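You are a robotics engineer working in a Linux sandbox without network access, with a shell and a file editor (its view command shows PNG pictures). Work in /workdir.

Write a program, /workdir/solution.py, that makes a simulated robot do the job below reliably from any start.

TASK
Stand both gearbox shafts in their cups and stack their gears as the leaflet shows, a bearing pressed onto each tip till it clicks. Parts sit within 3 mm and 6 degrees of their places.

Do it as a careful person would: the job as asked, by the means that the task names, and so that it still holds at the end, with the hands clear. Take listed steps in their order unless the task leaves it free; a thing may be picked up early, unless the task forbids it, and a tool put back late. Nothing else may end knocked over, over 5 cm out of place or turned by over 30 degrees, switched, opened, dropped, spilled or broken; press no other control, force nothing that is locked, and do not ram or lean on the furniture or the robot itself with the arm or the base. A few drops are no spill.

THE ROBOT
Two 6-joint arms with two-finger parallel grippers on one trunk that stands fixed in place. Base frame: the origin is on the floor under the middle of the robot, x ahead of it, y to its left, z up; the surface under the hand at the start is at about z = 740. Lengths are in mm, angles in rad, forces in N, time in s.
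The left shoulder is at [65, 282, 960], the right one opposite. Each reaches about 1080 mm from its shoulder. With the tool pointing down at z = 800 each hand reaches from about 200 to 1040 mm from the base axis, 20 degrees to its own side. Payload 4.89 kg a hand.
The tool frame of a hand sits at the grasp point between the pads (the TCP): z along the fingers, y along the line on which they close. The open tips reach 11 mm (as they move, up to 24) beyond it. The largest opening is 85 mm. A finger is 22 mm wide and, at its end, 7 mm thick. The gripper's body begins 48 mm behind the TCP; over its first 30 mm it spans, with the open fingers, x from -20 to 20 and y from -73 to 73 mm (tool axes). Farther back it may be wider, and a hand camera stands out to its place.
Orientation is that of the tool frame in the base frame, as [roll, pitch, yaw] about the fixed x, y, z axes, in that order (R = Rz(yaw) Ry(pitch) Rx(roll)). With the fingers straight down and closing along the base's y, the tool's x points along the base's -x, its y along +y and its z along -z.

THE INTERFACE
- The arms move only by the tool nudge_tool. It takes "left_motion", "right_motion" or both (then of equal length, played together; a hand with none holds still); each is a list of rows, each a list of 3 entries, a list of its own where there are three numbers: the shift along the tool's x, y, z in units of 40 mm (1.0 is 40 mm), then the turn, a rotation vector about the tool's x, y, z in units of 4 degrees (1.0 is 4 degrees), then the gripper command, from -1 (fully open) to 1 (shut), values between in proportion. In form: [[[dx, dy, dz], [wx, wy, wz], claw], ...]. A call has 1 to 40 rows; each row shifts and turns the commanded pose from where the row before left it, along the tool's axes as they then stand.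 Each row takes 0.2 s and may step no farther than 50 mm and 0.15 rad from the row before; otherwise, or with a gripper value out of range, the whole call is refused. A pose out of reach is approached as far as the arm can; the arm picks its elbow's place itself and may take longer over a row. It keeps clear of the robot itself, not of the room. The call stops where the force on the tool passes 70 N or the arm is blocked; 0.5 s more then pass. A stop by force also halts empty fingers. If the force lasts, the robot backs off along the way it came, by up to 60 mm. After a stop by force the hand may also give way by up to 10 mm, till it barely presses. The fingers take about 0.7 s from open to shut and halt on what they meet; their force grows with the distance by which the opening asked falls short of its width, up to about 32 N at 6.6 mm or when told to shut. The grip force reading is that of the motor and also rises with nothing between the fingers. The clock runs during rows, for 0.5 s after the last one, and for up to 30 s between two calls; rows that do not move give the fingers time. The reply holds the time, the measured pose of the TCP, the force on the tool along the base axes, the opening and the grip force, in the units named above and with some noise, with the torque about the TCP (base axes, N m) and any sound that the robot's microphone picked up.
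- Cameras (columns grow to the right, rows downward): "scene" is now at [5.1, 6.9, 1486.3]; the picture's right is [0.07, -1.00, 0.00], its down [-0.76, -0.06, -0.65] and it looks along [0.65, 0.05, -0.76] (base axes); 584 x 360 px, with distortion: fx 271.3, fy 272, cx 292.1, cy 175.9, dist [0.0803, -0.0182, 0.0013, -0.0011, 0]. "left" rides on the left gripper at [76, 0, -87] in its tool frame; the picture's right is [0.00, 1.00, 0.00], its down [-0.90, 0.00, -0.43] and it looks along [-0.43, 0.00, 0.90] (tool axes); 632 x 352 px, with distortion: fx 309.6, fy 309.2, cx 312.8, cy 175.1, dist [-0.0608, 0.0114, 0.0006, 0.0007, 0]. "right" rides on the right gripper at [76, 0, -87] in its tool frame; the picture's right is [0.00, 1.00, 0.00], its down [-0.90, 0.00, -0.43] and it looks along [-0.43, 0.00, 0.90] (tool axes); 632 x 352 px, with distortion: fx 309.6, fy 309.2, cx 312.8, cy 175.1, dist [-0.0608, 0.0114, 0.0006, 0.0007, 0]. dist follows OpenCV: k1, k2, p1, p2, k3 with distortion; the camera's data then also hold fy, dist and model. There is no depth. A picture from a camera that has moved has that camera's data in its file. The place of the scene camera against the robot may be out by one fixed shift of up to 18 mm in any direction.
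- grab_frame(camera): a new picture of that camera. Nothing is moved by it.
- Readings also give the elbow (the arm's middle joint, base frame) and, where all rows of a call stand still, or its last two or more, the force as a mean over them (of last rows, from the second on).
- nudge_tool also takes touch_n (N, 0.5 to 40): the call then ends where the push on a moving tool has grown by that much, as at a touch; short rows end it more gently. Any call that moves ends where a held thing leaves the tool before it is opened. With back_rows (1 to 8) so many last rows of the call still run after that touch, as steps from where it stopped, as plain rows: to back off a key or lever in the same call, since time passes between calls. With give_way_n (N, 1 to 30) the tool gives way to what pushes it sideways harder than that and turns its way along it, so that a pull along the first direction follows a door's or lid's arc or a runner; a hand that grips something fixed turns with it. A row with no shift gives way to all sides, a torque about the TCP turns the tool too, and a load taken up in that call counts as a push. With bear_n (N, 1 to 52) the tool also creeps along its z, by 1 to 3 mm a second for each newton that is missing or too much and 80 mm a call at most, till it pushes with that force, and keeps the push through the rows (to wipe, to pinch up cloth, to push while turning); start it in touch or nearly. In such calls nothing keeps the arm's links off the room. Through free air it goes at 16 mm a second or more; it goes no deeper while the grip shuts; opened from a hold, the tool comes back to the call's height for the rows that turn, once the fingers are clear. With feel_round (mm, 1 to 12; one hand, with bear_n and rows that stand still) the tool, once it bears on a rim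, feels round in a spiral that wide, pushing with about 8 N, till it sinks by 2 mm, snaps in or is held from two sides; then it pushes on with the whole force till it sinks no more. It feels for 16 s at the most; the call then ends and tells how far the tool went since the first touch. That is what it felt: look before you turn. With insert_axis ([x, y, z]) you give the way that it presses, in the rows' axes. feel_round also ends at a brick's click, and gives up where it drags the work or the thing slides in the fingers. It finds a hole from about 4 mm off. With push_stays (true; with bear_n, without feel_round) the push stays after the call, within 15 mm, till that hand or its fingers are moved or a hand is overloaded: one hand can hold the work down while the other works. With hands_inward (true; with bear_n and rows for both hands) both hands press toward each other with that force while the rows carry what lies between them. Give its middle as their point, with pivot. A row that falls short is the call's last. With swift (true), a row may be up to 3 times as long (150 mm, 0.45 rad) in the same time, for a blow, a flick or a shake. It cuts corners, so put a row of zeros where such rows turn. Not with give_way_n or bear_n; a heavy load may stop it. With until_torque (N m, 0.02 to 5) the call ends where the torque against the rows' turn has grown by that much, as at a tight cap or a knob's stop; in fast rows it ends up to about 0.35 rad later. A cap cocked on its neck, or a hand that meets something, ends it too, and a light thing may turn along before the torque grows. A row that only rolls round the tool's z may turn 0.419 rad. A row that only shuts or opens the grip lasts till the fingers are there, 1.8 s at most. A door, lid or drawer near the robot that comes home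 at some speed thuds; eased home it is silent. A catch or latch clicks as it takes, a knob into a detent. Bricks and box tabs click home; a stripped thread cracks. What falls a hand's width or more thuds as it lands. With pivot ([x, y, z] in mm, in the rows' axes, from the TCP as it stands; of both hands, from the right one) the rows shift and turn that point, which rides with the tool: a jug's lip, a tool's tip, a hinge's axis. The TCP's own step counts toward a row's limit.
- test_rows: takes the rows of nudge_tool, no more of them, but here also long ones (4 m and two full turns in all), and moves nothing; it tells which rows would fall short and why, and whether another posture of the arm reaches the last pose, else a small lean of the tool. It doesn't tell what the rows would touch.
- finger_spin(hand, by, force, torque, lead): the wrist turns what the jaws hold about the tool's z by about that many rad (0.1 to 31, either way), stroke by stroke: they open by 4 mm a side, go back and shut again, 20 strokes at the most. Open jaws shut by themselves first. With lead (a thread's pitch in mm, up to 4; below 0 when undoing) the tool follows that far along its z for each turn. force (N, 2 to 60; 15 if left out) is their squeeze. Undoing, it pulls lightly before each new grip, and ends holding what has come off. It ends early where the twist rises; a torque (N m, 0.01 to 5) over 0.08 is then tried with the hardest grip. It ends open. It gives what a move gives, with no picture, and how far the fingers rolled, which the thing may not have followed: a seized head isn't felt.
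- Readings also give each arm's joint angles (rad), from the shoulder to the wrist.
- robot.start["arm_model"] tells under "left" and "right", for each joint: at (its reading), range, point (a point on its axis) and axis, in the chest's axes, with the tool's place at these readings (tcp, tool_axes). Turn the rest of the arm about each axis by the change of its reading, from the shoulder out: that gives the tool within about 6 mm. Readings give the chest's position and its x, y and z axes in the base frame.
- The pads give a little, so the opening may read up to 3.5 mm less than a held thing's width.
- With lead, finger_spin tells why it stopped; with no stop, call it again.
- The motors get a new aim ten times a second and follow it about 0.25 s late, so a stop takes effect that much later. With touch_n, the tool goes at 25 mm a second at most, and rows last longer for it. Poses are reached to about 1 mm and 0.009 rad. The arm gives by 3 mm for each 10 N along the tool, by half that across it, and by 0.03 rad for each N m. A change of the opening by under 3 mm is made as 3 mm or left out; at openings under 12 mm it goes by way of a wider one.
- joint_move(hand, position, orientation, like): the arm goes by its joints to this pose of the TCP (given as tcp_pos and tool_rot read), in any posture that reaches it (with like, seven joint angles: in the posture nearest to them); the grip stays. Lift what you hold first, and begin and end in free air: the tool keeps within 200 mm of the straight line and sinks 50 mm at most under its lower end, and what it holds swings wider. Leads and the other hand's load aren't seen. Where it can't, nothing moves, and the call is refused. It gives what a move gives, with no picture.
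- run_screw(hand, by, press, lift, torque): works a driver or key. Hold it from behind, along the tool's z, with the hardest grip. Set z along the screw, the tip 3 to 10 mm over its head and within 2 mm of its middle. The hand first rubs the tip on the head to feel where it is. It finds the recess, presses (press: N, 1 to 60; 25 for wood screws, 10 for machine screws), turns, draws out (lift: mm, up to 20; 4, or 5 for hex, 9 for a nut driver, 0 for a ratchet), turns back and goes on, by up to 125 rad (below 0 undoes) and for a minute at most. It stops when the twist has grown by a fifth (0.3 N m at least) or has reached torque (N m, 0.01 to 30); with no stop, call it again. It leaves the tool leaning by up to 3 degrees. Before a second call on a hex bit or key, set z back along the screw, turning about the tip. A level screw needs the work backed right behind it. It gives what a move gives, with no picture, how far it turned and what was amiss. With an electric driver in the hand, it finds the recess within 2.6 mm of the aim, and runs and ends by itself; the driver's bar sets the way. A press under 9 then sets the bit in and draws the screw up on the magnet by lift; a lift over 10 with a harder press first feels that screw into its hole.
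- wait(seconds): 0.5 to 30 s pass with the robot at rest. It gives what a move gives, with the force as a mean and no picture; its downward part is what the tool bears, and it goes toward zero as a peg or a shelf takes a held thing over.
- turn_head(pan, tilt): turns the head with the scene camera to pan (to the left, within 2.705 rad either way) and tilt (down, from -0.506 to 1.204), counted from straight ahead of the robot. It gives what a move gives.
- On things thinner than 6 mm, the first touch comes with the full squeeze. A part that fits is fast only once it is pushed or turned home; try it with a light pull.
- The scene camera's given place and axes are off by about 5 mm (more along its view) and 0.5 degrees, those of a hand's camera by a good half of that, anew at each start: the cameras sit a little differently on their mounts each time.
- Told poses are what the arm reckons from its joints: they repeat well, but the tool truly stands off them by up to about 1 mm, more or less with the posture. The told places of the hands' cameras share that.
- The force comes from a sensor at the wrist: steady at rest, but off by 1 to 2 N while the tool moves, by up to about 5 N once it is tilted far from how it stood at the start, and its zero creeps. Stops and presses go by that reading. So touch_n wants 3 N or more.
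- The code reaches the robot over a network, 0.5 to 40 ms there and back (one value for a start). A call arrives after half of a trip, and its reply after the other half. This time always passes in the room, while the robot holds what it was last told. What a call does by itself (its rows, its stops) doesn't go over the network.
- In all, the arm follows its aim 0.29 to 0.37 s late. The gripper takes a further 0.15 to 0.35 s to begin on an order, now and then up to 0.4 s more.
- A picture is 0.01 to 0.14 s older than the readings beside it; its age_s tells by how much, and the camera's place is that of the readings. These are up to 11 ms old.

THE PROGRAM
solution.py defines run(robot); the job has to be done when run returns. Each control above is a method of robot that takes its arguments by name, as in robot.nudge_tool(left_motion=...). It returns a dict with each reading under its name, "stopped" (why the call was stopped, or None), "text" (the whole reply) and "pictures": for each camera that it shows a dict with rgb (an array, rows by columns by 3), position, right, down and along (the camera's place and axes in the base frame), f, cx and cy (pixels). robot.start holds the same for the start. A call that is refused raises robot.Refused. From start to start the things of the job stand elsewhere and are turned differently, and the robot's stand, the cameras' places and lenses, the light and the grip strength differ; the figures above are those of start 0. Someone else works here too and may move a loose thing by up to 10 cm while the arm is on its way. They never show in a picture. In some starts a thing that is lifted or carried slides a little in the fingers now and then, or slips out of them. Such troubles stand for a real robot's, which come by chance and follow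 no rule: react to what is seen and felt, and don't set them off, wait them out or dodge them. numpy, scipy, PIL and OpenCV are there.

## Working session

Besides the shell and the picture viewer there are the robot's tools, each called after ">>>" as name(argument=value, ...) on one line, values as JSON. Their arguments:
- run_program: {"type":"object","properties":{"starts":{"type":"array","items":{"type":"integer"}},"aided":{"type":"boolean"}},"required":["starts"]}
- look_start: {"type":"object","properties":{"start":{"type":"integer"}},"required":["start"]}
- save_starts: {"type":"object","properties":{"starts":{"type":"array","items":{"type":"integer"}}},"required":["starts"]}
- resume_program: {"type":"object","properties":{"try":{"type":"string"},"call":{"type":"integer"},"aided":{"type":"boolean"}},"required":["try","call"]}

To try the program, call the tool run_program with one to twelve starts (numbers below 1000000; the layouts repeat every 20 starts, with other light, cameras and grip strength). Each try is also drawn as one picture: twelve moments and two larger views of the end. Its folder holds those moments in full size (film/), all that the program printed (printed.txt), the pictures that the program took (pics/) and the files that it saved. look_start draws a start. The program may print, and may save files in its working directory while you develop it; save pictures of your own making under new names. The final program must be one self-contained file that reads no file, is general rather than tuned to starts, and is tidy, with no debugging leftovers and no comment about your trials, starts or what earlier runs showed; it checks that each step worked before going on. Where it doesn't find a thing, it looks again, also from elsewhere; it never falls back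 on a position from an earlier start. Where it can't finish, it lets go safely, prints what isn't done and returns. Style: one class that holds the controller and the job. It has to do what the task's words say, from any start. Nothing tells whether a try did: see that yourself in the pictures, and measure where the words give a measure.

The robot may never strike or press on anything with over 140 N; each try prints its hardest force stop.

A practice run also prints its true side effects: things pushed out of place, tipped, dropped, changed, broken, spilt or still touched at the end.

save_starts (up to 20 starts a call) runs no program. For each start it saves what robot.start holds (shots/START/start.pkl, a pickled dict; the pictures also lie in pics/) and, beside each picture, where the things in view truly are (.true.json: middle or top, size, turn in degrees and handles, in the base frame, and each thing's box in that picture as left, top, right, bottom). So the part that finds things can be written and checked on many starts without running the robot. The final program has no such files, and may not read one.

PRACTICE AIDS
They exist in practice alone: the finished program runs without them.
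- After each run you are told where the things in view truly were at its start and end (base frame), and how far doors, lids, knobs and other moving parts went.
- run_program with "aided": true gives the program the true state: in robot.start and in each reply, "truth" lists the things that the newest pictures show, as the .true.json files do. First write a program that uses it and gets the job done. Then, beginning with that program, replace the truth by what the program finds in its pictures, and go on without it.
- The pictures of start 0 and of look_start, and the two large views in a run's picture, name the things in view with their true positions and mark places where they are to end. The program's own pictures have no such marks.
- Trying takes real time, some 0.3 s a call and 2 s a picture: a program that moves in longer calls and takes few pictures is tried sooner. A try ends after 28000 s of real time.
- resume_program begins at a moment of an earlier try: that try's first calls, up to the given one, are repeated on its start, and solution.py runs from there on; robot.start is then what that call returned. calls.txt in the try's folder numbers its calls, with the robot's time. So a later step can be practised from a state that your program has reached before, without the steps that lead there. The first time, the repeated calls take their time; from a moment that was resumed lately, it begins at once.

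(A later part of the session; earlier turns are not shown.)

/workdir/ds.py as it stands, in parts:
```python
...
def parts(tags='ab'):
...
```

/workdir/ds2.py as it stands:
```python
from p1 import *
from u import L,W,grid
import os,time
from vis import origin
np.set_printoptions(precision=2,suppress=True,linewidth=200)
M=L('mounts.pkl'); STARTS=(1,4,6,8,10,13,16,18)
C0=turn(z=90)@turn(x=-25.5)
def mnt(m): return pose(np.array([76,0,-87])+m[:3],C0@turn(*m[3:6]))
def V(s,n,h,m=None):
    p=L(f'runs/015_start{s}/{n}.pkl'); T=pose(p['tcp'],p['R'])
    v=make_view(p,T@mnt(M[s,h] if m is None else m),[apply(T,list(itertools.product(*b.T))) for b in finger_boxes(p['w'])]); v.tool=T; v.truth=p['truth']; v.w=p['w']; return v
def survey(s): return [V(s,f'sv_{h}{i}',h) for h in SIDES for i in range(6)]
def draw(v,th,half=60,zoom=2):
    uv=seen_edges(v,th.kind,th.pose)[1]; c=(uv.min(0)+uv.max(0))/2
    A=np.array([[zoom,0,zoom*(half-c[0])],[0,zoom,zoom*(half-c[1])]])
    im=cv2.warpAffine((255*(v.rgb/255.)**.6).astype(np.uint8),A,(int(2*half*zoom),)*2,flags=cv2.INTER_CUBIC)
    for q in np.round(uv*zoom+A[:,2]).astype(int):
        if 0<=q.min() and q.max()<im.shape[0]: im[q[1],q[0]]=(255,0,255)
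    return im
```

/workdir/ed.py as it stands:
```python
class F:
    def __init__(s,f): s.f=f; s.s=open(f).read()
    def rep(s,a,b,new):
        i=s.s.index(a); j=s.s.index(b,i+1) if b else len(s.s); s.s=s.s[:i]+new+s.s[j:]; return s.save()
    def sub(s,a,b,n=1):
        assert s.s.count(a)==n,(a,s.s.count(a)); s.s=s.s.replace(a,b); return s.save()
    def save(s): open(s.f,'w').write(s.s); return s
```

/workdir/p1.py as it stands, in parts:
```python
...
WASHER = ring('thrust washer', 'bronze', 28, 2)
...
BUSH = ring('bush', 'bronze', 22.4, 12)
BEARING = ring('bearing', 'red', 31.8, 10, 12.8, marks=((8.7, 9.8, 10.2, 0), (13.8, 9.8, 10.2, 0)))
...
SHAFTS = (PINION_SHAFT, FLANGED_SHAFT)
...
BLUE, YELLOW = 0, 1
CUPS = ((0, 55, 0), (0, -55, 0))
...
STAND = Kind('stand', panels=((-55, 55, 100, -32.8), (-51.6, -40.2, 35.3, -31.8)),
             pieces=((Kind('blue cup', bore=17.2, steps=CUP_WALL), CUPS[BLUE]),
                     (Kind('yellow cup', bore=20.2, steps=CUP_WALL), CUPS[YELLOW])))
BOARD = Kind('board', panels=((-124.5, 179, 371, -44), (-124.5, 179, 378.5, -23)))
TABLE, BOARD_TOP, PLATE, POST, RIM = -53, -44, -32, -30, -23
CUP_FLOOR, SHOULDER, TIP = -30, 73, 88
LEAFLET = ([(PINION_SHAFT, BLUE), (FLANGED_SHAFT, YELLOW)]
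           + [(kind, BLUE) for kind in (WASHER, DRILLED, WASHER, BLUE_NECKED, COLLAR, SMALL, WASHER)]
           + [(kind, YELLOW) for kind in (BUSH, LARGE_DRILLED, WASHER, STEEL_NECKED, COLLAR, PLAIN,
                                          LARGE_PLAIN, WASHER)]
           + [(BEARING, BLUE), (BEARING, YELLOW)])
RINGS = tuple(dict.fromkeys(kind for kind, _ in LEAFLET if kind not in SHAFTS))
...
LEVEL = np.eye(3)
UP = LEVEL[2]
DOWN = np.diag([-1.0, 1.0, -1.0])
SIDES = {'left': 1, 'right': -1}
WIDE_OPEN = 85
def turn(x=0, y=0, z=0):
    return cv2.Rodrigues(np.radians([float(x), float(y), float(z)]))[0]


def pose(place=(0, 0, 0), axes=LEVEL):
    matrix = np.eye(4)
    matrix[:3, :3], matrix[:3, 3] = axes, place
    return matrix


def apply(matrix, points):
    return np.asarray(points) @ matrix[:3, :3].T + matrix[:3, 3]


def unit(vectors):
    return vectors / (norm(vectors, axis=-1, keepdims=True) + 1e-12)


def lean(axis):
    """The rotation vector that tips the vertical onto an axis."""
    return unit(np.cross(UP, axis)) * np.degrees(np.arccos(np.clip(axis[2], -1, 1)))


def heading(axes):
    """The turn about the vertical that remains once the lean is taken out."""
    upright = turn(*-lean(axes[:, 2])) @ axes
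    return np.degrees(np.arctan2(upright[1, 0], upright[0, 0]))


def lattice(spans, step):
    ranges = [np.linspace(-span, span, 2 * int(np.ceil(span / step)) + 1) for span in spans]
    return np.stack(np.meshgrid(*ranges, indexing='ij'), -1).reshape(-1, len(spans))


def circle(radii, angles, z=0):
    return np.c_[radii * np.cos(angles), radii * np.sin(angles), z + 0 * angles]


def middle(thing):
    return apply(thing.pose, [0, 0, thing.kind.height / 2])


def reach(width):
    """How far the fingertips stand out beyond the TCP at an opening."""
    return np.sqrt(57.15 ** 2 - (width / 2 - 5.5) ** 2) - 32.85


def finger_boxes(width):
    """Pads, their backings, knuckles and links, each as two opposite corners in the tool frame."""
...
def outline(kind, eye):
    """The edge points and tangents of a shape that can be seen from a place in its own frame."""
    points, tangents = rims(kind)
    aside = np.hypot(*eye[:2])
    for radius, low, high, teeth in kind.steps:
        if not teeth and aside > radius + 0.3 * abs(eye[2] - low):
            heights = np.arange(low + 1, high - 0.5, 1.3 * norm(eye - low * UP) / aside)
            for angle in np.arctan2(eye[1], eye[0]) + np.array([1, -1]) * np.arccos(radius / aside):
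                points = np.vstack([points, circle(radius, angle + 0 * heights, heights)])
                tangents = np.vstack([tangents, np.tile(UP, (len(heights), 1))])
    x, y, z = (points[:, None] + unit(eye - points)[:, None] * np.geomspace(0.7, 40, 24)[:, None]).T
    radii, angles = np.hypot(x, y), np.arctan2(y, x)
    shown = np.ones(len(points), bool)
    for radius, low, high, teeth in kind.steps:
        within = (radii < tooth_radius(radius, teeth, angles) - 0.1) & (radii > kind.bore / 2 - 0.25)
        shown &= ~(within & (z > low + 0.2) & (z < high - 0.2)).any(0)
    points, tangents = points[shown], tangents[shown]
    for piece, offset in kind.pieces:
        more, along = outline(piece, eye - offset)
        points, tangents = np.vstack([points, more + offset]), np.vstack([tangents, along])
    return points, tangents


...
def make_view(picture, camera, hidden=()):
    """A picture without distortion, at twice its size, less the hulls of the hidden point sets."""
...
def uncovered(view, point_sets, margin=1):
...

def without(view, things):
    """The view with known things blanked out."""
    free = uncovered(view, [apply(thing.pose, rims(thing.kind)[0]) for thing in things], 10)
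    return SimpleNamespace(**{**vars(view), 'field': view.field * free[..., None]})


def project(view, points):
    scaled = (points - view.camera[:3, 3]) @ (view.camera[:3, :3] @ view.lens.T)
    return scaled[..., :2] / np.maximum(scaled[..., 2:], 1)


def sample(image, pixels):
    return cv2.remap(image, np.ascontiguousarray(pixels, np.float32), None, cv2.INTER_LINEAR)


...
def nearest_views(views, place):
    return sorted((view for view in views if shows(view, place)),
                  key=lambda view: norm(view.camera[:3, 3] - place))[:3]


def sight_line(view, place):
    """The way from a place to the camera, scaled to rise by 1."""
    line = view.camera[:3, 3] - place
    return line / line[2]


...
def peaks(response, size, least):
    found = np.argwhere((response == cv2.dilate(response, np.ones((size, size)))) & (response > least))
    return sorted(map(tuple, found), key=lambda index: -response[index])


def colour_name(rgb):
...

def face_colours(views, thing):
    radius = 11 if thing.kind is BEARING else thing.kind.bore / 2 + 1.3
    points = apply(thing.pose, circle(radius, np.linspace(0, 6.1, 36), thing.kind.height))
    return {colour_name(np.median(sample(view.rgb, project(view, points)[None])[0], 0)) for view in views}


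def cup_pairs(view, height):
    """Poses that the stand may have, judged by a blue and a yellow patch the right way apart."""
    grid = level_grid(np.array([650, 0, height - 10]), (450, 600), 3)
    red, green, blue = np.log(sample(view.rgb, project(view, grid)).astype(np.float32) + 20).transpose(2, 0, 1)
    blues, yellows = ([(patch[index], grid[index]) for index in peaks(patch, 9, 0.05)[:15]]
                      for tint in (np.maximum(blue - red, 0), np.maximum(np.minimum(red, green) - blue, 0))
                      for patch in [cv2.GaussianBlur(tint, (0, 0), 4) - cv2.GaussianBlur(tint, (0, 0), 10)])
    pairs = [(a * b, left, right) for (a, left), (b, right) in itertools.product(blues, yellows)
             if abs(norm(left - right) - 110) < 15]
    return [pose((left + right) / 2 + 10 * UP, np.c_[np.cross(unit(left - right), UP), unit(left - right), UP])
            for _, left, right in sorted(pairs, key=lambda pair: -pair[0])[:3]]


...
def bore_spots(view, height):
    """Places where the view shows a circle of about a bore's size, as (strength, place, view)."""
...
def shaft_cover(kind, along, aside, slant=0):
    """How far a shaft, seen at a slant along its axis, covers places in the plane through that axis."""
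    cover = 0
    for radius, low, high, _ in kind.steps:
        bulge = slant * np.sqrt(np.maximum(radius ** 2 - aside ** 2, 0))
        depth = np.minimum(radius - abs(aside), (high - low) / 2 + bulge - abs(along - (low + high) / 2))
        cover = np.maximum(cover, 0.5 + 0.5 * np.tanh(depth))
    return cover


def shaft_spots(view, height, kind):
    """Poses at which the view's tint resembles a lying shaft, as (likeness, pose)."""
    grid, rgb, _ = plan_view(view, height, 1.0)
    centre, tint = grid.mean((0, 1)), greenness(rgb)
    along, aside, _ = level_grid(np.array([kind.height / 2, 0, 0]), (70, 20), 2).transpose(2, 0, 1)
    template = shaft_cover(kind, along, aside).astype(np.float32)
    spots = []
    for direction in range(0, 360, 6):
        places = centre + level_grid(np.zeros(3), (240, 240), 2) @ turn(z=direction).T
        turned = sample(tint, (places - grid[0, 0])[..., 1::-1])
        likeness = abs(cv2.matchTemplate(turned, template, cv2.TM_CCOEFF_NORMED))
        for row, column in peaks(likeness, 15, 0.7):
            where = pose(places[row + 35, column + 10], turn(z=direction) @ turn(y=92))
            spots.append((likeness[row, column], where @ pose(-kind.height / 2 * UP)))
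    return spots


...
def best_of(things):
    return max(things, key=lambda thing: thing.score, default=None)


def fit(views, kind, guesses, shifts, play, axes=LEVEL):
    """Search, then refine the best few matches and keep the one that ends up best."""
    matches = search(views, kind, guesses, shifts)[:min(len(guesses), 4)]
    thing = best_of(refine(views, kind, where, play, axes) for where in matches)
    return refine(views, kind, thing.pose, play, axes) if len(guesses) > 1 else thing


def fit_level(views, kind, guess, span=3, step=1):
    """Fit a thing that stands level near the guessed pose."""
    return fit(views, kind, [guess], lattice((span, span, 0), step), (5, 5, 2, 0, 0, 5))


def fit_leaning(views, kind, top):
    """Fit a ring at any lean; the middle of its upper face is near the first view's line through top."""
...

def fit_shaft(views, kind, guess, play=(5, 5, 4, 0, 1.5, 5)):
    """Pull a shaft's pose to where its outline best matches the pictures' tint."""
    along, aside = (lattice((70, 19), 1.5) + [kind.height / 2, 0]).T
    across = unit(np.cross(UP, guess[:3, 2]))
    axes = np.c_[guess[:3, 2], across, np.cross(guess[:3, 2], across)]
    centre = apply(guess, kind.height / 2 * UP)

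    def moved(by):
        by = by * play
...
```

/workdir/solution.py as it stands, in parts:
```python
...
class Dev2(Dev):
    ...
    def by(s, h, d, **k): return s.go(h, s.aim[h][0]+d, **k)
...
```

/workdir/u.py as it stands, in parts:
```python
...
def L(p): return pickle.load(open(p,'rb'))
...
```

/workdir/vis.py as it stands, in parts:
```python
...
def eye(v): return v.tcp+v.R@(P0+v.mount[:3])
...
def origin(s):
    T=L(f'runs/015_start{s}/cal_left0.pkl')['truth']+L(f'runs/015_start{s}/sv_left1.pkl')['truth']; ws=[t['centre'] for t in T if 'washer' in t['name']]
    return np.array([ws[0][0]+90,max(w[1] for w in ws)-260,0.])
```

```bash
cd /workdir; python - <<'E'
from ed import F
f=F('p1.py')
f.sub("if not teeth and aside >","if kind.bore and not teeth and aside >")
f.sub("np.minimum(radius - abs(aside),","np.minimum(0.9 * radius - abs(aside),")
f.sub("""        likeness = abs(cv2.matchTemplate(turned, template, cv2.TM_CCOEFF_NORMED))
""","""        contrast = abs(cv2.matchTemplate(turned, template, cv2.TM_CCOEFF)) / (template.var() * template.size)
        likeness = abs(cv2.matchTemplate(turned, template, cv2.TM_CCOEFF_NORMED)) * (contrast > 0.04)
""")
E
cat > t2.py <<'E'
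from ds2 import *
ims=[]
def both(views,k,g):
    for it in range(2):
        f=fit_shaft(views,k,g,(5*(it==0),5,0,0,0,5)); ax=turn(z=np.degrees(np.arctan2(f.pose[1,2],f.pose[0,2])))
        sh=lattice((4,0,6),1)@ax.T
        e=fit(views,k,[f.pose],sh,(3,0,4,0,1.5,0),ax); g=e.pose
    e.sc=np.array([f.score,e.score]); return e
for s in STARTS:
    o=origin(s)+[0,0,793]; vs=survey(s); T=list({tuple(t['centre']):t for v in vs for t in v.truth}.values())
    for k in SHAFTS:
        t=[t for t in T if t['name']==k.name][0]
        t0=time.time(); B=sorted([b for v in vs for b in shaft_spots(v,761,k)],key=lambda b:-b[0]); t0=time.time()-t0
        d=lambda b:norm(apply(b[1],59*UP)-t['centre'])
        b=[b for b in B if d(b)<10][0]
        print(s,len(B),'%.2f junk'%b[0],[(round(float(b[0]),2),(apply(b[1],59*UP)-o)[:2].round().tolist()) for b in B if d(b)>30 and abs(apply(b[1],59*UP)[0]-o[0]-130)>9][:1],end='')
        nv=nearest_views(vs,apply(b[1],59*UP)); f=both(nv,k,b[1]); fo=both(nv,SHAFTS[k is SHAFTS[0]],b[1])
        print(' ',f.sc,fo.sc,middle(f)-t['centre'],f.pose[:3,2],end='')
        h='left' if 'pin' in t['name'] else 'right'; n=t['name'][:3]; a,b,g,tt=[V(s,f'{n}_{c}',h) for c in 'abgt']
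        f2=both([a,b],k,f.pose); f3=both([a,b,g],k,f.pose)
        print('  ab',middle(f2)-t['centre'],f2.sc,'abg',middle(f3)-t['centre'],f3.pose[:3,2])
E
time python t2.py
```

```text
1 31 0.90 junk [(0.76, [181.0, 23.0])]  [0.87 0.13] [0.78 0.08] [ 2.53 -0.58 -2.76] [-0.01  1.   -0.04]  ab [ 2.   -0.47 -4.87] [0.88 0.18] abg [ 0.65  0.04 -2.26] [-0.02  1.   -0.02]
1 31 0.88 junk [(0.76, [181.0, 23.0])]  [0.88 0.25] [0.84 0.12] [ 1.33 -0.18 -1.38] [ 0.01 -1.   -0.04]  ab [ 1.55  0.03 -2.29] [0.9  0.27] abg [ 1.38  0.23 -2.64] [ 0.02 -1.   -0.04]
4 32 0.92 junk [(0.77, [180.0, -53.0])]  [0.9  0.13] [0.82 0.09] [ 2.64 -0.81 -2.12] [ 0.    1.   -0.05]  ab [ 2.01 -0.82 -4.69] [0.89 0.2 ] abg [ 0.85 -0.43 -2.05] [-0.01  1.   -0.03]
4 33 0.86 junk [(0.76, [180.0, -53.0])]  [0.84 0.19] [0.85 0.1 ] [ 2.87  0.7  -3.65] [-0.   -1.   -0.03]  ab [ 1.91  0.93 -4.57] [0.9  0.21] abg [ 1.73  0.68 -2.62] [ 0.01 -1.   -0.04]
6 31 0.91 junk [(0.78, [180.0, 48.0])]  [0.88 0.11] [0.79 0.06] [ 1.05 -0.72  0.05] [ 0.    1.   -0.03]  ab [ 1.72 -0.8  -3.11] [0.89 0.11] abg [ 0.57 -0.37 -2.32] [-0.01  1.   -0.02]
6 27 0.88 junk [(0.78, [180.0, 48.0])]  [0.85 0.19] [0.84 0.13] [ 1.68  0.95 -2.88] [ 0.   -1.   -0.04]  ab [ 1.51  1.24 -4.15] [0.89 0.26] abg [ 1.7   1.08 -3.16] [ 0.02 -1.   -0.02]
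8 29 0.90 junk [(0.77, [180.0, -51.0])]  [0.87 0.11] [0.8  0.08] [ 4.18 -1.62 -2.14] [-0.01  1.   -0.04]  ab [ 1.12 -0.63 -0.61] [0.93 0.19] abg [ 0.64 -1.3  -2.11] [-0.01  1.   -0.03]
8 26 0.86 junk [(0.77, [180.0, -51.0])]  [0.86 0.21] [0.85 0.11] [ 1.63  0.02 -2.02] [ 0.01 -1.   -0.04]  ab [ 1.56  0.04 -3.19] [0.93 0.27] abg [ 1.16 -0.46 -0.3 ] [ 0.   -1.   -0.03]
10 23 0.91 junk [(0.79, [181.0, -47.0])]  [0.9  0.11] [0.8  0.06] [ 2.93 -0.84 -3.  ] [ 0.    1.   -0.05]  ab [ 2.21 -0.63 -4.53] [0.91 0.19] abg [ 1.02 -0.88 -3.95] [-0.01  1.   -0.05]
10 27 0.85 junk [(0.79, [181.0, -47.0])]  [0.85 0.27] [0.81 0.12] [-0.14 -0.39 -0.56] [-0.   -1.   -0.02]  ab [ 0.95  0.08 -3.65] [0.93 0.26] abg [ 0.68 -0.14 -2.21] [ 0.   -1.   -0.03]
13 30 0.90 junk [(0.77, [179.0, -51.0])]  [0.87 0.1 ] [0.83 0.08] [ 3.59 -1.4  -4.68] [-0.01  1.   -0.02]  ab [ 1.42 -1.41 -3.58] [0.91 0.17] abg [ 0.24 -1.01 -1.11] [-0.01  1.   -0.02]
13 28 0.86 junk [(0.76, [179.0, -51.0])]  [0.84 0.15] [0.84 0.1 ] [ 2.39  1.13 -3.82] [ 0.   -1.   -0.04]  ab [ 1.43  0.87 -3.11] [0.92 0.21] abg [ 0.97  1.03 -2.93] [ 0.01 -1.   -0.04]
16 30 0.91 junk [(0.76, [179.0, 48.0])]  [0.87 0.12] [0.79 0.09] [ 3.12 -1.13 -1.58] [-0.01  1.   -0.04]  ab [ 2.67 -1.03 -4.34] [0.89 0.19] abg [ 1.11 -0.47 -1.48] [-0.01  1.   -0.02]
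16 30 0.86 junk [(0.75, [179.0, 48.0])]  [0.84 0.17] [0.75 0.1 ] [ 1.58  0.46 -2.08] [ 0.01 -1.   -0.04]  ab [ 1.31  0.65 -3.16] [0.91 0.23] abg [ 1.2   0.7  -2.84] [ 0.01 -1.   -0.03]
18 27 0.92 junk [(0.78, [179.0, -50.0])]  [0.83 0.1 ] [0.8 0.1] [ 4.25 -2.19 -4.1 ] [-0.01  1.   -0.03]  ab [ 1.55 -1.49 -2.73] [0.9  0.19] abg [ 0.59 -1.58 -1.87] [-0.01  1.   -0.03]
18 27 0.87 junk [(0.78, [179.0, -50.0])]  [0.83 0.18] [0.79 0.12] [ 0.96  0.51 -1.14] [ 0.01 -1.   -0.05]  ab [ 0.57  0.41 -1.54] [0.92 0.2 ] abg [ 0.16 -0.25  2.61] [ 0.01 -1.   -0.05]
real	1m9.589s
user	1m10.160s
sys	0m0.938s
```

```bash
cd /workdir; cat e10.py | head -30; tail -12 runs/014_start0/printed.txt | cut -c1-250; python - <<'E'
from p1 import *
from u import L
np.set_printoptions(precision=2,suppress=True,linewidth=200)
for s in (0,1,6,13):
    st=L(f'shots/{s}/start.pkl')
    for h in SIDES:
        p=st['pictures'][h]; T=pose(st[h+'_tcp_pos'],Rotation.from_euler('xyz',st[h+'_tool_rot']).as_matrix()); m=inv(T)@pose(p['position'],np.c_[p['right'],p['down'],p['along']])
        print(s,h,m[:3,3],Rotation.from_matrix(m[:3,:3]).as_euler('xyz',degrees=True),T[:3,3],st[h+'_tool_rot'],p['f'])
E
```

```text
def run(robot):
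    d = Dev2(robot); h='left'
    def st(): 
        g=d.things('small')[0]; s=d.things('pinion')[0]
        return (g[1]-s[1]+30)%60-30, g[0], g[2], s[1]
    def grip(w):
        d.claw[h]=1-2*w/85; d.nudge(h,d.still(h,3))
    off=25.3; yaw=0
    d.go(h,[636.3,85,881-13+off],step=2)
    for want in (29,27,25,22,18,14,10,7,-27,-23,-15):
        dy=(want-st()[0]+30)%60-30
        if abs(yaw+dy)>50: dy-=60*np.sign(dy)
        yaw+=dy
        d.go(h,d.aim[h][0],ori(yaw)); d.by(h,[0,0,-3],hold=1); a=st()
        grip(40); b=st(); print(a,'->',b,d.last.get('heard'))
        d.go(h,[635,85,b[1][2]-6+off],hold=1); grip(0); d.go(h,[635,85,881-13+off],step=4)
    for want in (25,18,10,-20):
      for ex in (0,1):
        dy=(want-st()[0]+30)%60-30
        if abs(yaw+dy)>50: dy-=60*np.sign(dy)
        yaw+=dy
        d.go(h,[635+ex,85,881-13+off],ori(yaw),hold=1); a=st()
        d.go(h,[635+ex,85,881-28+off],step=1.5,touch_n=10,hold=1); print('push',ex,a,'->',st(),bool(d.last['stopped']))
        d.go(h,[635,85,881-13+off],step=4)
(7.0, [635.0, 85.0, 871.0], 0, 179.0) -> (-2.0, [635.0, 85.0, 856.0], 0, 179.0) None
(-27.0, [635.0, 85.0, 871.0], 0, 179.0) -> (-27.0, [635.0, 85.0, 870.0], 0, 179.0) None
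(-23.0, [635.0, 85.0, 870.0], 0, 179.0) -> (2.0, [635.0, 85.0, 856.0], 0, 179.0) None
(-15.0, [635.0, 85.0, 871.0], 0, 179.0) -> (-1.0, [635.0, 85.0, 856.0], 0, 179.0) None
push 0 (25.0, [634.0, 84.0, 873.0], 0, 179.0) -> (25.0, [635.0, 84.0, 870.0], 2, 179.0) True
push 1 (25.0, [635.0, 85.0, 874.0], 2, 179.0) -> (25.0, [636.0, 85.0, 870.0], 1, 179.0) True
push 0 (18.0, [634.0, 85.0, 874.0], 1, 179.0) -> (17.0, [635.0, 85.0, 869.0], 1, 180.0) True
push 1 (18.0, [636.0, 85.0, 873.0], 1, 180.0) -> (18.0, [636.0, 84.0, 869.0], 1, -180.0) True
push 0 (10.0, [634.0, 85.0, 873.0], 1, -180.0) -> (9.0, [635.0, 85.0, 867.0], 1, -179.0) True
push 1 (10.0, [636.0, 85.0, 873.0], 1, -179.0) -> (10.0, [636.0, 85.0, 869.0], 4, -179.0) True
push 0 (-20.0, [635.0, 85.0, 874.0], 4, -179.0) -> (-19.0, [635.0, 85.0, 869.0], 4, -180.0) True
push 1 (-20.0, [636.0, 85.0, 874.0], 4, -180.0) -> (-20.0, [635.0, 85.0, 869.0], 4, 180.0) True
0 left [ 76.3    0.88 -87.7 ] [-25.55  -0.08  90.12] [ 664.4  308.6 1058.1] [-3.142, 0.0, -3.141] 309.6
0 right [ 76.1   -1.27 -86.9 ] [-25.57  -0.03  90.03] [ 534.9 -166.8 1079.5] [-3.141, 0.0, 3.14] 309.6
1 left [ 76.   -0.5 -87.8] [-25.49  -0.01  89.82] [ 523.3  201.5 1050.3] [-3.141, 0.0, 3.141] 309.6
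1 right [ 77.3   0.  -86.9] [-25.54  -0.08  89.88] [ 516.9 -217.5 1073.6] [-3.142, 0.0, -3.142] 309.6
6 left [ 75.8  -0.1 -88.3] [-25.53  -0.09  90.01] [ 540.4  147.8 1090.7] [3.141, 0.0, -3.141] 309.6
6 right [ 77.4    0.09 -86.8 ] [-25.55  -0.04  90.02] [ 474.6 -396.3 1026.3] [-3.14, 0.0, -3.14] 309.6
13 left [ 76.9    0.03 -87.8 ] [-25.49  -0.    89.97] [ 611.   449.2 1085.8] [-3.141, 0.0, 3.14] 309.6
13 right [ 75.5    0.49 -86.7 ] [-25.53  -0.02  90.04] [ 609.3 -211.3 1045.2] [-3.141, 0.0, -3.141] 309.6
```

```bash
cd /workdir; cat e9.py | tail -25; cat runs/013_start0/printed.txt | cut -c1-220 | tail -20
```

```text
def run(robot):
    d = Dev2(robot); h='left'
    z0=881+25.3
    d.go(h,[635,85,z0-15],step=1.5)
    def sh(r): print('%.1f'%(d.pose(h)[0][2]-24.2),r[h+'_mean force'],r[h+'_grip_width'],[l for l in r['text'].split('\n') if not l.startswith(('left','right','chest','head ','t:'))],[k for k in r if k not in k0])
    k0=list(d.last)+['left_mean force','right_mean force']
    d.grip(h,42); d.go(h,[635,85,905]); d.grip(h,16)
    sh(d.go(h,[635,85,901],hold=2))
    for k in range(11): sh(d.by(h,[0,0,-2],hold=2))
    d.go(h,[635,85,905]); d.grip(h,42); d.go(h,[635,85,z0-15]); d.grip(h,0)
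    for k in range(3): sh(d.by(h,[0,0,1.5],hold=2))
grip 42 | [634.5, 84.7, 891.4] F [0.38, 0.44, 0.44] w 42.0 0.0  
grip 16 | [634.6, 84.8, 904.9] F [0.41, -0.14, 0.13] w 16.0 0.0  
876.3 [0.41, 0.42, 0.13] 16.0 [] []
875.8 [-0.16, 0.55, 3.48] 16.0 [] []
875.8 [-0.77, 1.0, 6.63] 16.0 [] []
875.7 [-1.5, 1.34, 10.8] 16.0 [] []
875.6 [-2.31, 1.66, 14.9] 16.0 [] []
875.6 [-3.02, 1.87, 19.06] 16.0 [] []
874.7 [-3.16, 2.16, 21.43] 16.0 ['heard: snap'] ['heard']
874.7 [-4.54, 2.25, 25.46] 16.4 [] []
874.7 [-5.45, 2.62, 29.63] 16.4 [] []
874.7 [-6.0, 1.28, 33.77] 16.4 [] []
874.7 [-6.96, 2.8, 37.84] 16.8 [] []
874.6 [-5.61, 1.75, 41.84] 16.4 [] []
grip 42 | [634.4, 84.9, 904.5] F [0.53, 0.41, -0.07] w 42.0 0.0  
grip 0 | [634.5, 84.9, 891.4] F [0.37, -0.19, 0.7] w 31.6 31.9  
867.2 [0.57, -0.12, -1.91] 31.6 [] []
868.8 [0.48, 0.26, -4.25] 31.6 [] []
870.0 [0.43, 0.14, -4.34] 31.6 [] []
```

```bash
cd /workdir; python - <<'E'
from ed import F
f=F('p1.py')
f.rep('def fit_shaft',None,'''def fit_ring(views, kind, top):
    """Fit a ring whose upper face is near top: level, unless a lean suits it clearly better."""
    level = fit_level(views, kind, pose(top - kind.height * UP))
    leaning = fit_leaning(views, kind, top)
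    tilted = norm(lean(leaning.pose[:3, 2])) > 7
    if leaning.score < 1.15 * level.score:
        return level
    return leaning if tilted else fit_level(views, kind, pose(middle(leaning) - kind.height / 2 * UP))


def tint_misses(views, kind, where):
    """Residuals whose squares sum to one less the correlation of a shaft's outline with the tint."""
    along, aside = (lattice((70, 19), 1.5) + [kind.height / 2, 0]).T
    spine = where[:3, 3] + along[:, None] * where[:3, 2]
    misses = []
    for view in views:
        sight = view.camera[:3, 3] - spine
        sideways = np.cross(sight[0], where[:3, 2])
        pixels = project(view, spine + aside[:, None] * unit(sideways))[None]
        free = sample(view.field, pixels)[0, :, 3] + 1e-6
        cover = shaft_cover(kind, along, aside, abs(sight @ where[:3, 2]) / norm(sideways))
        model, found = (unit(free * (values - np.average(values, weights=free)))
                        for values in (cover, sample(view.tint, pixels)[0]))
        misses.append(model - np.sign(model @ found) * found)
    return np.concatenate(misses) / np.sqrt(2 * len(views))


def fit_shaft(views, kind, where):
    """Fit a lying shaft at its guessed height: across by its tint, lengthwise by its shoulders."""
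    def moved(by):
        centre = apply(where, kind.height / 2 * UP)
        return pose(centre + [*by[:2], 0], turn(z=by[2])) @ pose(-centre) @ where

    for _ in range(15):
        misses = tint_misses(views, kind, where)
        slopes = np.stack([2 * (tint_misses(views, kind, moved(by)) - misses) for by in LEVEL / 2], 1)
        where = moved(-np.linalg.solve(slopes.T @ slopes + 1e-4 * LEVEL, slopes.T @ misses))
    thing = fit(views, kind, [where], lattice((4,), 1) * where[:3, 2], (0, 0, 3, 0, 0, 0), where[:3, :3])
    thing.score += 0.4 - misses @ misses
    return thing


def fit_stand(view, guess):
    """Fit the stand in one view from a rough guess, allowing for a camera that is a little off."""
    guesses = [guess @ pose(axes=turn(z=skew)) for skew in range(-6, 7, 2)]
    shifts = lattice((9, 9, 4.5), 1.5) @ np.array([LEVEL[0], LEVEL[1], 3 * sight_line(view, guess[:3, 3])])
    return fit([view], STAND, guesses, shifts, (9, 9, 9, 1, 1, 3))


# ---------------------------------------------------------------------------------- grasping

def block(where, half_x, half_y, radius):
    """An upright obstacle with rounded corners whose top is at a pose."""
    return np.r_[where[:3, 3], where[:2, 0], half_x, half_y, radius]


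def blocks_of(thing):
    """Upright obstacles that cover a thing."""
    upright = abs(thing.pose[2, 2])
    blocks = []
    for radius, low, high, _ in thing.kind.steps:
        for z in [high] if upright > 0.99 else np.linspace(low, high, int((high - low) / 8) + 2):
            top = apply(thing.pose, z * UP) + radius * np.sqrt(max(1 - upright ** 2, 0)) * UP
            blocks.append(block(pose(top), 0, 0, radius))
    return blocks


def gaps(points, blocks):
    """How far each point is beside each obstacle, and how far above it."""
    x, y, top, cos, sin, half_x, half_y, radius = blocks.T
    dx, dy = points[:, :1] - x, points[:, 1:2] - y
    along, aside = abs(dx * cos + dy * sin) - half_x, abs(dy * cos - dx * sin) - half_y
    beside = np.hypot(np.maximum(along, 0), np.maximum(aside, 0)) + np.minimum(np.maximum(along, aside), 0)
    return beside - radius, points[:, 2:] - top


@lru_cache(None)
def hand_points(*widths):
    """Points that fill the hand, with its camera, at the given openings."""
    body = np.array([((-20, -45, -78), (20, 45, -48)), ((-42, -45, -190), (42, 45, -76)),
                     ((40, -28, -130), (108, 28, -72))])
    points = []
    for box in np.vstack([body] + [finger_boxes(width) for width in widths]):
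        counts = np.ceil(abs(box[1] - box[0]) / ((4, 4, 10) if box[1, 2] > 0 else (11, 11, 30))) + 1
        points += itertools.product(*map(np.linspace, box[0], box[1], counts.astype(int)))
    return np.array(points)


def grasp_choices(thing):
    """Ways to take a thing, as (cost, tool axes, grip point, that point in the tool, opening)."""
    kind, axis = thing.kind, thing.pose[:3, 2]
    if kind in SHAFTS:
        yaw = np.degrees(np.arctan2(axis[1], axis[0]))
        for slide, rise, spare in itertools.product((0, -6, 6, 12), np.arange(0, 5, 0.7), (20, 9)):
            yield (abs(slide) / 3 + rise + (spare < 20), turn(z=yaw) @ turn(y=47) @ DOWN,
                   apply(thing.pose, (64 + slide) * UP), np.array([-3 - rise, 0, 16.5 + rise]), kind.width + spare)
        return
    point = apply(thing.pose, kind.steps[0][2] / 2 * UP)
    for yaw, pitch in itertools.product(range(-120, 121, 15), (0, -15, 15, -30, 30)):
        axes = turn(*lean(axis)) @ turn(z=yaw) @ turn(y=pitch) @ DOWN
        awkward = abs(yaw) / 90 + abs(pitch) / 3 + max(norm(lean(-axes[:, 2])) - 33, 0) + 10 * abs(axes[2, 1])
        for slide, depth, spare in itertools.product((0, -2, 2, -4.5, 4.5), (4.2, 3.2, 2.2, 1.2, 0.2), (9, 6)):
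            yield (awkward + abs(slide) + 1.5 * (4.2 - depth) + 4 * (spare < 9), axes, point,
                   np.array([slide, 0, reach(kind.width) - depth]), kind.width + spare)


def plan_grasp(thing, blocks, failed):
    """The grasp that best keeps clear of the obstacles, avoiding the tool poses that have failed."""
    blocks = blocks[gaps(middle(thing)[None], blocks)[0][0] < 200]
    best = SimpleNamespace(cost=np.inf)
    for cost, axes, point, inside, opening in sorted(grasp_choices(thing), key=lambda choice: choice[0]):
        if cost >= best.cost:
            break
        tool = pose(point - axes @ inside, axes)
        beside, above = gaps(apply(tool, hand_points(opening, thing.kind.width)), blocks)
        room = np.maximum(beside, 2 * above).min()
        cost += 5 * max(3.4 - room, 0) + 20 * max(-room, 0)
        cost += sum(6 for old in failed if norm(old[:3, 3] - tool[:3, 3]) < 12 and abs(old[:3, 1] @ axes[:, 1]) > 0.9)
        if cost < best.cost:
            best = SimpleNamespace(cost=cost, tool=tool, opening=opening, room=room)
    return best


def held_over(load, place, yaw):
    """The tool pose that holds a load upright with the middle of its lower face at a place."""
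    axes = turn(z=yaw) @ turn(*-lean(DOWN @ load.pose[:3, 2])) @ DOWN
    return pose(place - axes @ load.pose[:3, 3], axes)


''')
f.sub('peaks(likeness, 15, 0.7)','peaks(likeness, 15, 0.72)')
E
cat > p2.py <<'E'
# ---------------------------------------------------------------------------------- the job

class GearboxJob:
    """The two arms' controller and the assembly that they carry out."""

    def __init__(self, robot):
        self.robot = robot
        self.reply = robot.start
        self.offset = {hand: np.zeros(3) for hand in SIDES}
        self.aim = {hand: self.tool(hand) for hand in SIDES}
        self.opening = {hand: WIDE_OPEN for hand in SIDES}
        self.mount = {hand: pose((76, 0, -87), turn(z=90) @ turn(x=-25.5)) for hand in SIDES}
        self.stand = self.board = pose((0, 0, 740 - TABLE))
        self.fixtures = []      # obstacles that belong to the table and the board
        self.loose = []         # parts seen lying about
        self.built = []         # parts in place, with their poses in the stand's frame
        self.failed = []        # tool poses at which a grasp came to nothing
        self.load = None        # the part in a hand, with its pose in the tool frame

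    # ------------------------------------------------------------------------------ moving

    def tool(self, hand):
        axes = Rotation.from_euler('xyz', self.reply[hand + '_tool_rot']).as_matrix()
        return pose(self.reply[hand + '_tcp_pos'] + self.offset[hand], axes)

    def width(self, hand):
        return self.reply[hand + '_grip_width']

    def height(self, over_cups):
        return self.stand[2, 3] + over_cups

    def play(self, hand, steps, **options):
        """Play steps, each a pose relative to the one before. Tells whether none was stopped."""
        claw = 1 - 2 * self.opening[hand] / WIDE_OPEN
        rows = [[(step[:3, 3] / 40).tolist(),
                 (np.degrees(Rotation.from_matrix(step[:3, :3]).as_rotvec()) / 4).tolist(), claw] for step in steps]
        for first in range(0, len(rows), 40):
            self.reply = self.robot.nudge_tool(**{hand + '_motion': rows[first:first + 40]}, **options)
            if self.reply['stopped']:
                return False
        return True

    def note_aim(self, hand, goal):
        """Rows go on from the commanded pose, which is within the motors' resolution of the tool."""
        tool = self.tool(hand)
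        twist = np.degrees(Rotation.from_matrix(goal[:3, :3] @ tool[:3, :3].T).as_rotvec())
        self.aim[hand] = pose(tool[:3, 3] + np.clip(goal[:3, 3] - tool[:3, 3], -0.55, 0.55),
                              turn(*np.clip(twist, -0.3, 0.3)) @ tool[:3, :3])

    def move(self, hand, goal, step=40, **options):
        """Go straight to a pose. Tells whether the hand got there."""
        start, end = (np.r_[where[:3, 3], lean(-where[:3, 2]), heading(where[:3, :3] @ DOWN)]
                      for where in (self.aim[hand], goal))
        way = end - start
        count = int(max(norm(way[:3]) / step, (norm(way[3:6]) + abs(way[6])) / 7)) + 1
        path = [pose(at[:3], turn(*at[3:6]) @ turn(z=at[6]) @ DOWN) for at in np.linspace(start, end, count + 1)]
        unhindered = self.play(hand, [inv(a) @ b for a, b in zip(path, path[1:] + path[-1:])], **options)
        self.note_aim(hand, goal)
        return unhindered and norm(apply(self.tool(hand), -60 * UP) - apply(goal, -60 * UP)) < 4

    def shift(self, hand, by, step=40, **options):
        return self.move(hand, pose(by) @ self.aim[hand], step, **options)

    def feel(self, hand, goal, force=4):
        """Go gently toward a pose till something stays in the way. Gives the distance that is left."""
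        left = np.inf
        for _ in range(4):
            arrived = self.move(hand, goal, 3, touch_n=force)
            left, before = norm(self.tool(hand)[:3, 3] - goal[:3, 3]), left
            if arrived or before - left < 0.7 or not self.keeps_load():
                break
        return left

    def grip(self, hand, opening):
        self.opening[hand] = min(opening, WIDE_OPEN)
        self.play(hand, [np.eye(4)])

    def clear_height(self):
        """The TCP's height at which the hand and its load pass over the standing shafts."""
        return self.height(TIP + (95 if self.load and self.load.kind in SHAFTS else 44))

    def rise(self, hand):
        for _ in range(2):
            missing = self.clear_height() - self.aim[hand][2, 3]
            if missing > 2:
                self.shift(hand, missing * UP, 25)

    def park(self, hand):
        home = pose((450, 500 * SIDES[hand], self.height(230)), DOWN)
        if norm(self.aim[hand] - home) > 10:
            self.rise(hand)
            self.move(hand, home)

    def travel(self, hand, goal):
        """Go up, across and down to a pose, with the other arm out of the way."""
        self.park('left' if hand == 'right' else 'right')
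        self.rise(hand)
        drop = max(self.clear_height() - goal[2, 3], 0)
        return (self.keeps_load() and self.move(hand, pose(drop * UP) @ goal)
                and (drop < 0.5 or self.move(hand, goal, 25)))

    def keeps_load(self):
        """False once the part that was picked up is no longer between the fingers."""
        return self.load is None or abs(self.width(self.load.hand) - self.load.kind.width) < 2

    # ------------------------------------------------------------------------------ looking

    def look(self, hand):
        picture = self.robot.grab_frame(camera=hand)['pictures'][hand]
        tool = self.tool(hand)
        fingers = [apply(tool, list(itertools.product(*box.T))) for box in finger_boxes(self.width(hand))]
        return make_view(picture, tool @ self.mount[hand], fingers)

    def look_from(self, hand, place, yaw=0, extra=0):
        self.travel(hand, pose((*place[:2], self.clear_height() + extra), turn(z=yaw) @ DOWN))
        return self.look(hand)

    def hand_for(self, place):
        return 'left' if place[1] > self.stand[1, 3] else 'right'

    def overviews(self):
        """Wide pictures: the head's first, then the hands' from all over the table."""
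        for hand in SIDES:
            self.park(hand)
        picture = self.robot.grab_frame(camera='scene')['pictures']['scene']
        yield make_view(picture, pose(picture['position'], np.c_[picture['right'], picture['down'], picture['along']]))
        for y, x in itertools.product((0, 300, -300), (650, 450, 800)):
            yield self.look_from('left' if y >= 0 else 'right', (x, y), extra=120)

    def find_stand(self, hand):
        for overview in self.overviews():
            for guess in cup_pairs(overview, self.height(0)):
                view = self.look_from(hand, guess[:3, 3])
                stand = best_of(fit_stand(view, where) for where in cup_pairs(view, self.height(0)))
                if stand and stand.score > 0.3:
                    self.stand = pose((*stand.pose[:2, 3], self.height(0)), turn(z=heading(stand.pose[:3, :3])))
                    return
        raise RuntimeError('the gear stand was not found')

    def calibrate(self, hand):
        """Find how the hand's camera sits by viewing the stand from all sides. Gives the stand's pose."""
        marks = np.array([(x, y, z) for x, z in ((-55, PLATE), (0, 0), (55, PLATE)) for y in (-70, 70)])
        sightings = []
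        for x, y, yaw in ((0, 60, 0), (0, 0, 60), (0, 0, 125), (0, -60, 0), (0, 0, -125), (0, 0, -60), (40, 0, 0)):
            view = self.look_from(hand, self.stand[:2, 3] + (x, y), yaw, extra=-50 if yaw else -20)
            stand = best_of(fit_stand(view, where) for where in [self.stand] + cup_pairs(view, self.height(0))[:1])
            if stand.score > 0.3:
                sightings.append((view, self.tool(hand), project(view, apply(stand.pose, marks))))
        if len(sightings) < 5:
            raise RuntimeError('the %s camera did not show the stand clearly' % hand)

        def adjusted(by):
            return (self.mount[hand] @ pose(by[:3], turn(*by[3:6])),
                    self.stand @ pose((*by[6:8], 0), turn(z=by[8])))

        def misses(by):
            mount, where = adjusted(by)
            return np.ravel([project(SimpleNamespace(camera=tool @ mount, lens=view.lens), apply(where, marks)) - pixels
                             for view, tool, pixels in sightings])

        mount, where = adjusted(least_squares(misses, np.zeros(9), loss='soft_l1').x)
        mouth = apply(where, CUPS[BLUE if hand == 'left' else YELLOW])
        felt = self.touch(hand, mouth + 20 * UP, 40, 26)
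        if felt is None:
            raise RuntimeError('no cup was felt where it was seen')
        self.mount[hand] = pose((mouth[2] - felt) * UP) @ mount
        return pose((felt - mouth[2]) * UP) @ where

    def set_up(self):
        """Find the stand, make both hands agree on where it is, and take stock of the parts."""
        self.find_stand('left')
        self.stand = self.calibrate('left')
        self.offset['right'] = self.stand[:3, 3] - self.calibrate('right')[:3, 3]
        self.aim['right'] = pose(self.offset['right']) @ self.aim['right']
        self.board = self.stand
        views = self.survey((-225, -65, 95), (120, 360))
        self.board = fit_level(views, BOARD, self.stand, 12, 1.5).pose
        self.fixtures = [block(self.board @ pose((27, y, top)), half_x, half_y, 0) for y, top, half_x, half_y in
                         ((0, TABLE, 2000, 2000), (0, BOARD_TOP, 152, 379), (375, RIM, 152, 4), (-375, RIM, 152, 4))]
        self.notice(views)
        for thing in self.loose:
            if thing.kind is WASHER:
                self.fixtures.append(block(pose(middle(thing)), 0, 0, 10))
            elif thing.kind in SHAFTS:
                self.fixtures += [block(pose(apply(thing.pose, z * UP) + 3 * UP), 0, 0, 14) for z in (16, 111)]

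    def survey(self, rows, columns):
        views = []
        for hand in ('right', 'left'):
            self.rise(hand)
            self.grip(hand, WIDE_OPEN)
            for number, y in enumerate(columns):
                views += [self.look_from(hand, apply(self.board, (x, SIDES[hand] * y, 0)))
                          for x in rows[::(-1) ** number]]
        return views

    def placed(self):
        return [SimpleNamespace(kind=part.kind, pose=self.stand @ part.pose) for part in self.built]

    def unexplained(self, view, place):
        """Whether no known thing covers a place in a view."""
        cups = [SimpleNamespace(kind=kind, pose=self.stand @ pose(at)) for kind, at in STAND.pieces]
        free = uncovered(view, hulls(cups + self.placed() + self.loose))
        return sample(free, project(view, place)[None, None])[0, 0] > 0.5

    def missing(self, kinds):
        to_do = [kind for kind, _ in LEAFLET[len(self.built):]]
        return [kind for kind in kinds if to_do.count(kind) > sum(thing.kind is kind for thing in self.loose)]

    def notice(self, views):
        """Add the parts that the views show to the loose ones."""
        for kind in self.missing(SHAFTS):
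            self.notice_shaft(views, kind)
        if not self.missing(RINGS):
            return
        spots = sorted((spot for view in views for spot in bore_spots(view, self.height(BOARD_TOP + 8))),
                       key=lambda spot: -spot[0])
        for leaning, least in ((False, 0.3), (False, 0.24), (True, 0.19)):
            tried = []
            for _, place, view in spots:
                if self.missing(RINGS) and all(norm(place - old) > 6 for old in tried) and self.unexplained(view, place):
                    tried.append(place)
                    others = [other for other in nearest_views(views, place) if other is not view]
                    thing = self.recognise([view] + others[:2], place, leaning)
                    if thing and thing.score > least and all(norm(middle(thing) - middle(old)) > 12 for old in self.loose):
                        self.loose.append(thing)

    def recognise(self, views, place, leaning):
        """The ring that best explains a bore which the first view shows at a place."""
        colours = ring_colours(views[0], place)
        fits = []
        for kind in self.missing(RINGS) if leaning else RINGS:
            if kind.colour in colours and leaning:
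                fits.append(fit_ring(views, kind, place))
            elif kind.colour in colours:
                for floor in (TABLE, BOARD_TOP, POST if kind is WASHER else PLATE):
                    top = place + (self.height(floor) + kind.height - place[2]) * sight_line(views[0], place)
                    fits.append(fit_level(views, kind, pose(top - kind.height * UP), 4))
        return best_of(thing for thing in fits if thing.kind.colour in face_colours(views, thing))

    def notice_shaft(self, views, kind):
        spots = [spot for view in views for spot in shaft_spots(view, self.height(BOARD_TOP + 12), kind)]
        fits = []
        for _, where in sorted(spots, key=lambda spot: -spot[0])[:16]:
            centre = apply(where, kind.height / 2 * UP)
            near = nearest_views(views, centre)
            if near and all(norm(centre - middle(old)) > 15 for old in self.loose):
                fits += [fit_shaft(near, either, where) for either in SHAFTS]
        thing = best_of(thing for thing in fits if thing.kind is kind and thing is
                        best_of(rival for rival in fits if norm(middle(rival) - middle(thing)) < 20))
        if thing and thing.score > 0.25:
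            self.loose.append(thing)

    def choose(self, kind, cup):
        """Of the loose parts of a kind, one on the cup's side, and of those the most hemmed in."""
        def order(thing):
            room = min((norm(middle(other) - middle(thing)) - other.kind.width / 2
                        for other in self.loose if other is not thing), default=0)
            return self.hand_for(middle(thing)) != self.hand_for(apply(self.stand, CUPS[cup])), room

        return min((thing for thing in self.loose if thing.kind is kind), key=order, default=None)

    def forget(self, thing):
        self.loose = [other for other in self.loose if other is not thing]

    def look_about(self, place, yaw=0):
        """Two views of a place, side by side."""
        hand = self.hand_for(place)
        self.rise(hand)
        self.grip(hand, WIDE_OPEN)
        return [self.look_from(hand, place + turn(z=yaw) @ (25, aside, 0), yaw, -20) for aside in (-50, 50)]

    def inspect_ring(self, thing):
        views = self.look_about(middle(thing))
        seen = fit_ring([without(view, self.placed()) for view in views], thing.kind,
                        apply(thing.pose, thing.kind.height * UP))
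        there = seen.score > max(0.19, 0.55 * thing.score) and seen.kind.colour in face_colours(views, seen)
        return seen if there else None, views

    def inspect_shaft(self, thing):
        """View a lying shaft from right above, and feel how high its two ends are."""
        hand, kind, axis = self.hand_for(middle(thing)), thing.kind, thing.pose[:3, 2]
        yaw = np.degrees(np.arctan2(axis[1], axis[0]))
        self.rise(hand)
        self.grip(hand, WIDE_OPEN)
        views = [self.look_from(hand, apply(thing.pose, along * UP), yaw, -20) for along in (60, 110)]
        seen = fit_shaft(views, kind, thing.pose)
        if seen.score < 0.25:
            return None, views
        spine = []
        for radius, low, high, _ in kind.steps[1::2]:
            place = apply(seen.pose, (low + high) / 2 * UP)
            felt = self.touch(hand, place + (radius + 10) * UP, 22, 0, yaw)
            if felt is None:
                return None, self.look_about(middle(thing))
            spine.append(np.r_[place[:2], felt - radius])
        where = pose(spine[1], turn(*lean(unit(spine[1] - spine[0])))) @ pose(-(low + high) / 2 * UP)
        return fit_shaft(views, kind, where), views

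    def locate(self, kind, cup):
        """Look closely at a part of a kind, searching for it if need be. Gives the hand, the part and the views."""
        sweeps = [((-225, -65, 95), (120, 360)), ((-290, -145, 15, 160), (20, 240, 480))]
        for _ in range(8):
            thing = self.choose(kind, cup)
            if thing:
                self.forget(thing)
                seen, views = self.inspect_shaft(thing) if kind in SHAFTS else self.inspect_ring(thing)
                if seen:
                    self.loose.append(seen)
                    return self.hand_for(middle(thing)), seen, views
                self.notice(views)
            elif sweeps:
                self.loose = []
                self.notice(self.survey(*sweeps.pop(0)))
        raise RuntimeError('no %s was found' % kind.name)

    # ------------------------------------------------------------------------------ picking

    def touch(self, hand, start, depth, opening, yaw=0):
        """Lower the fingertips from a place. Gives the height at which they meet something, or None."""
        above = pose(start + reach(opening) * UP, turn(z=yaw) @ DOWN)
        self.rise(hand)
        self.grip(hand, opening)
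        if self.travel(hand, above) and self.feel(hand, pose(-depth * UP) @ above) > 1.2:
            return self.tool(hand)[2, 3] - reach(opening)
        return None

    def obstacles(self, apart_from):
        things = [thing for thing in self.loose + self.placed() if thing is not apart_from]
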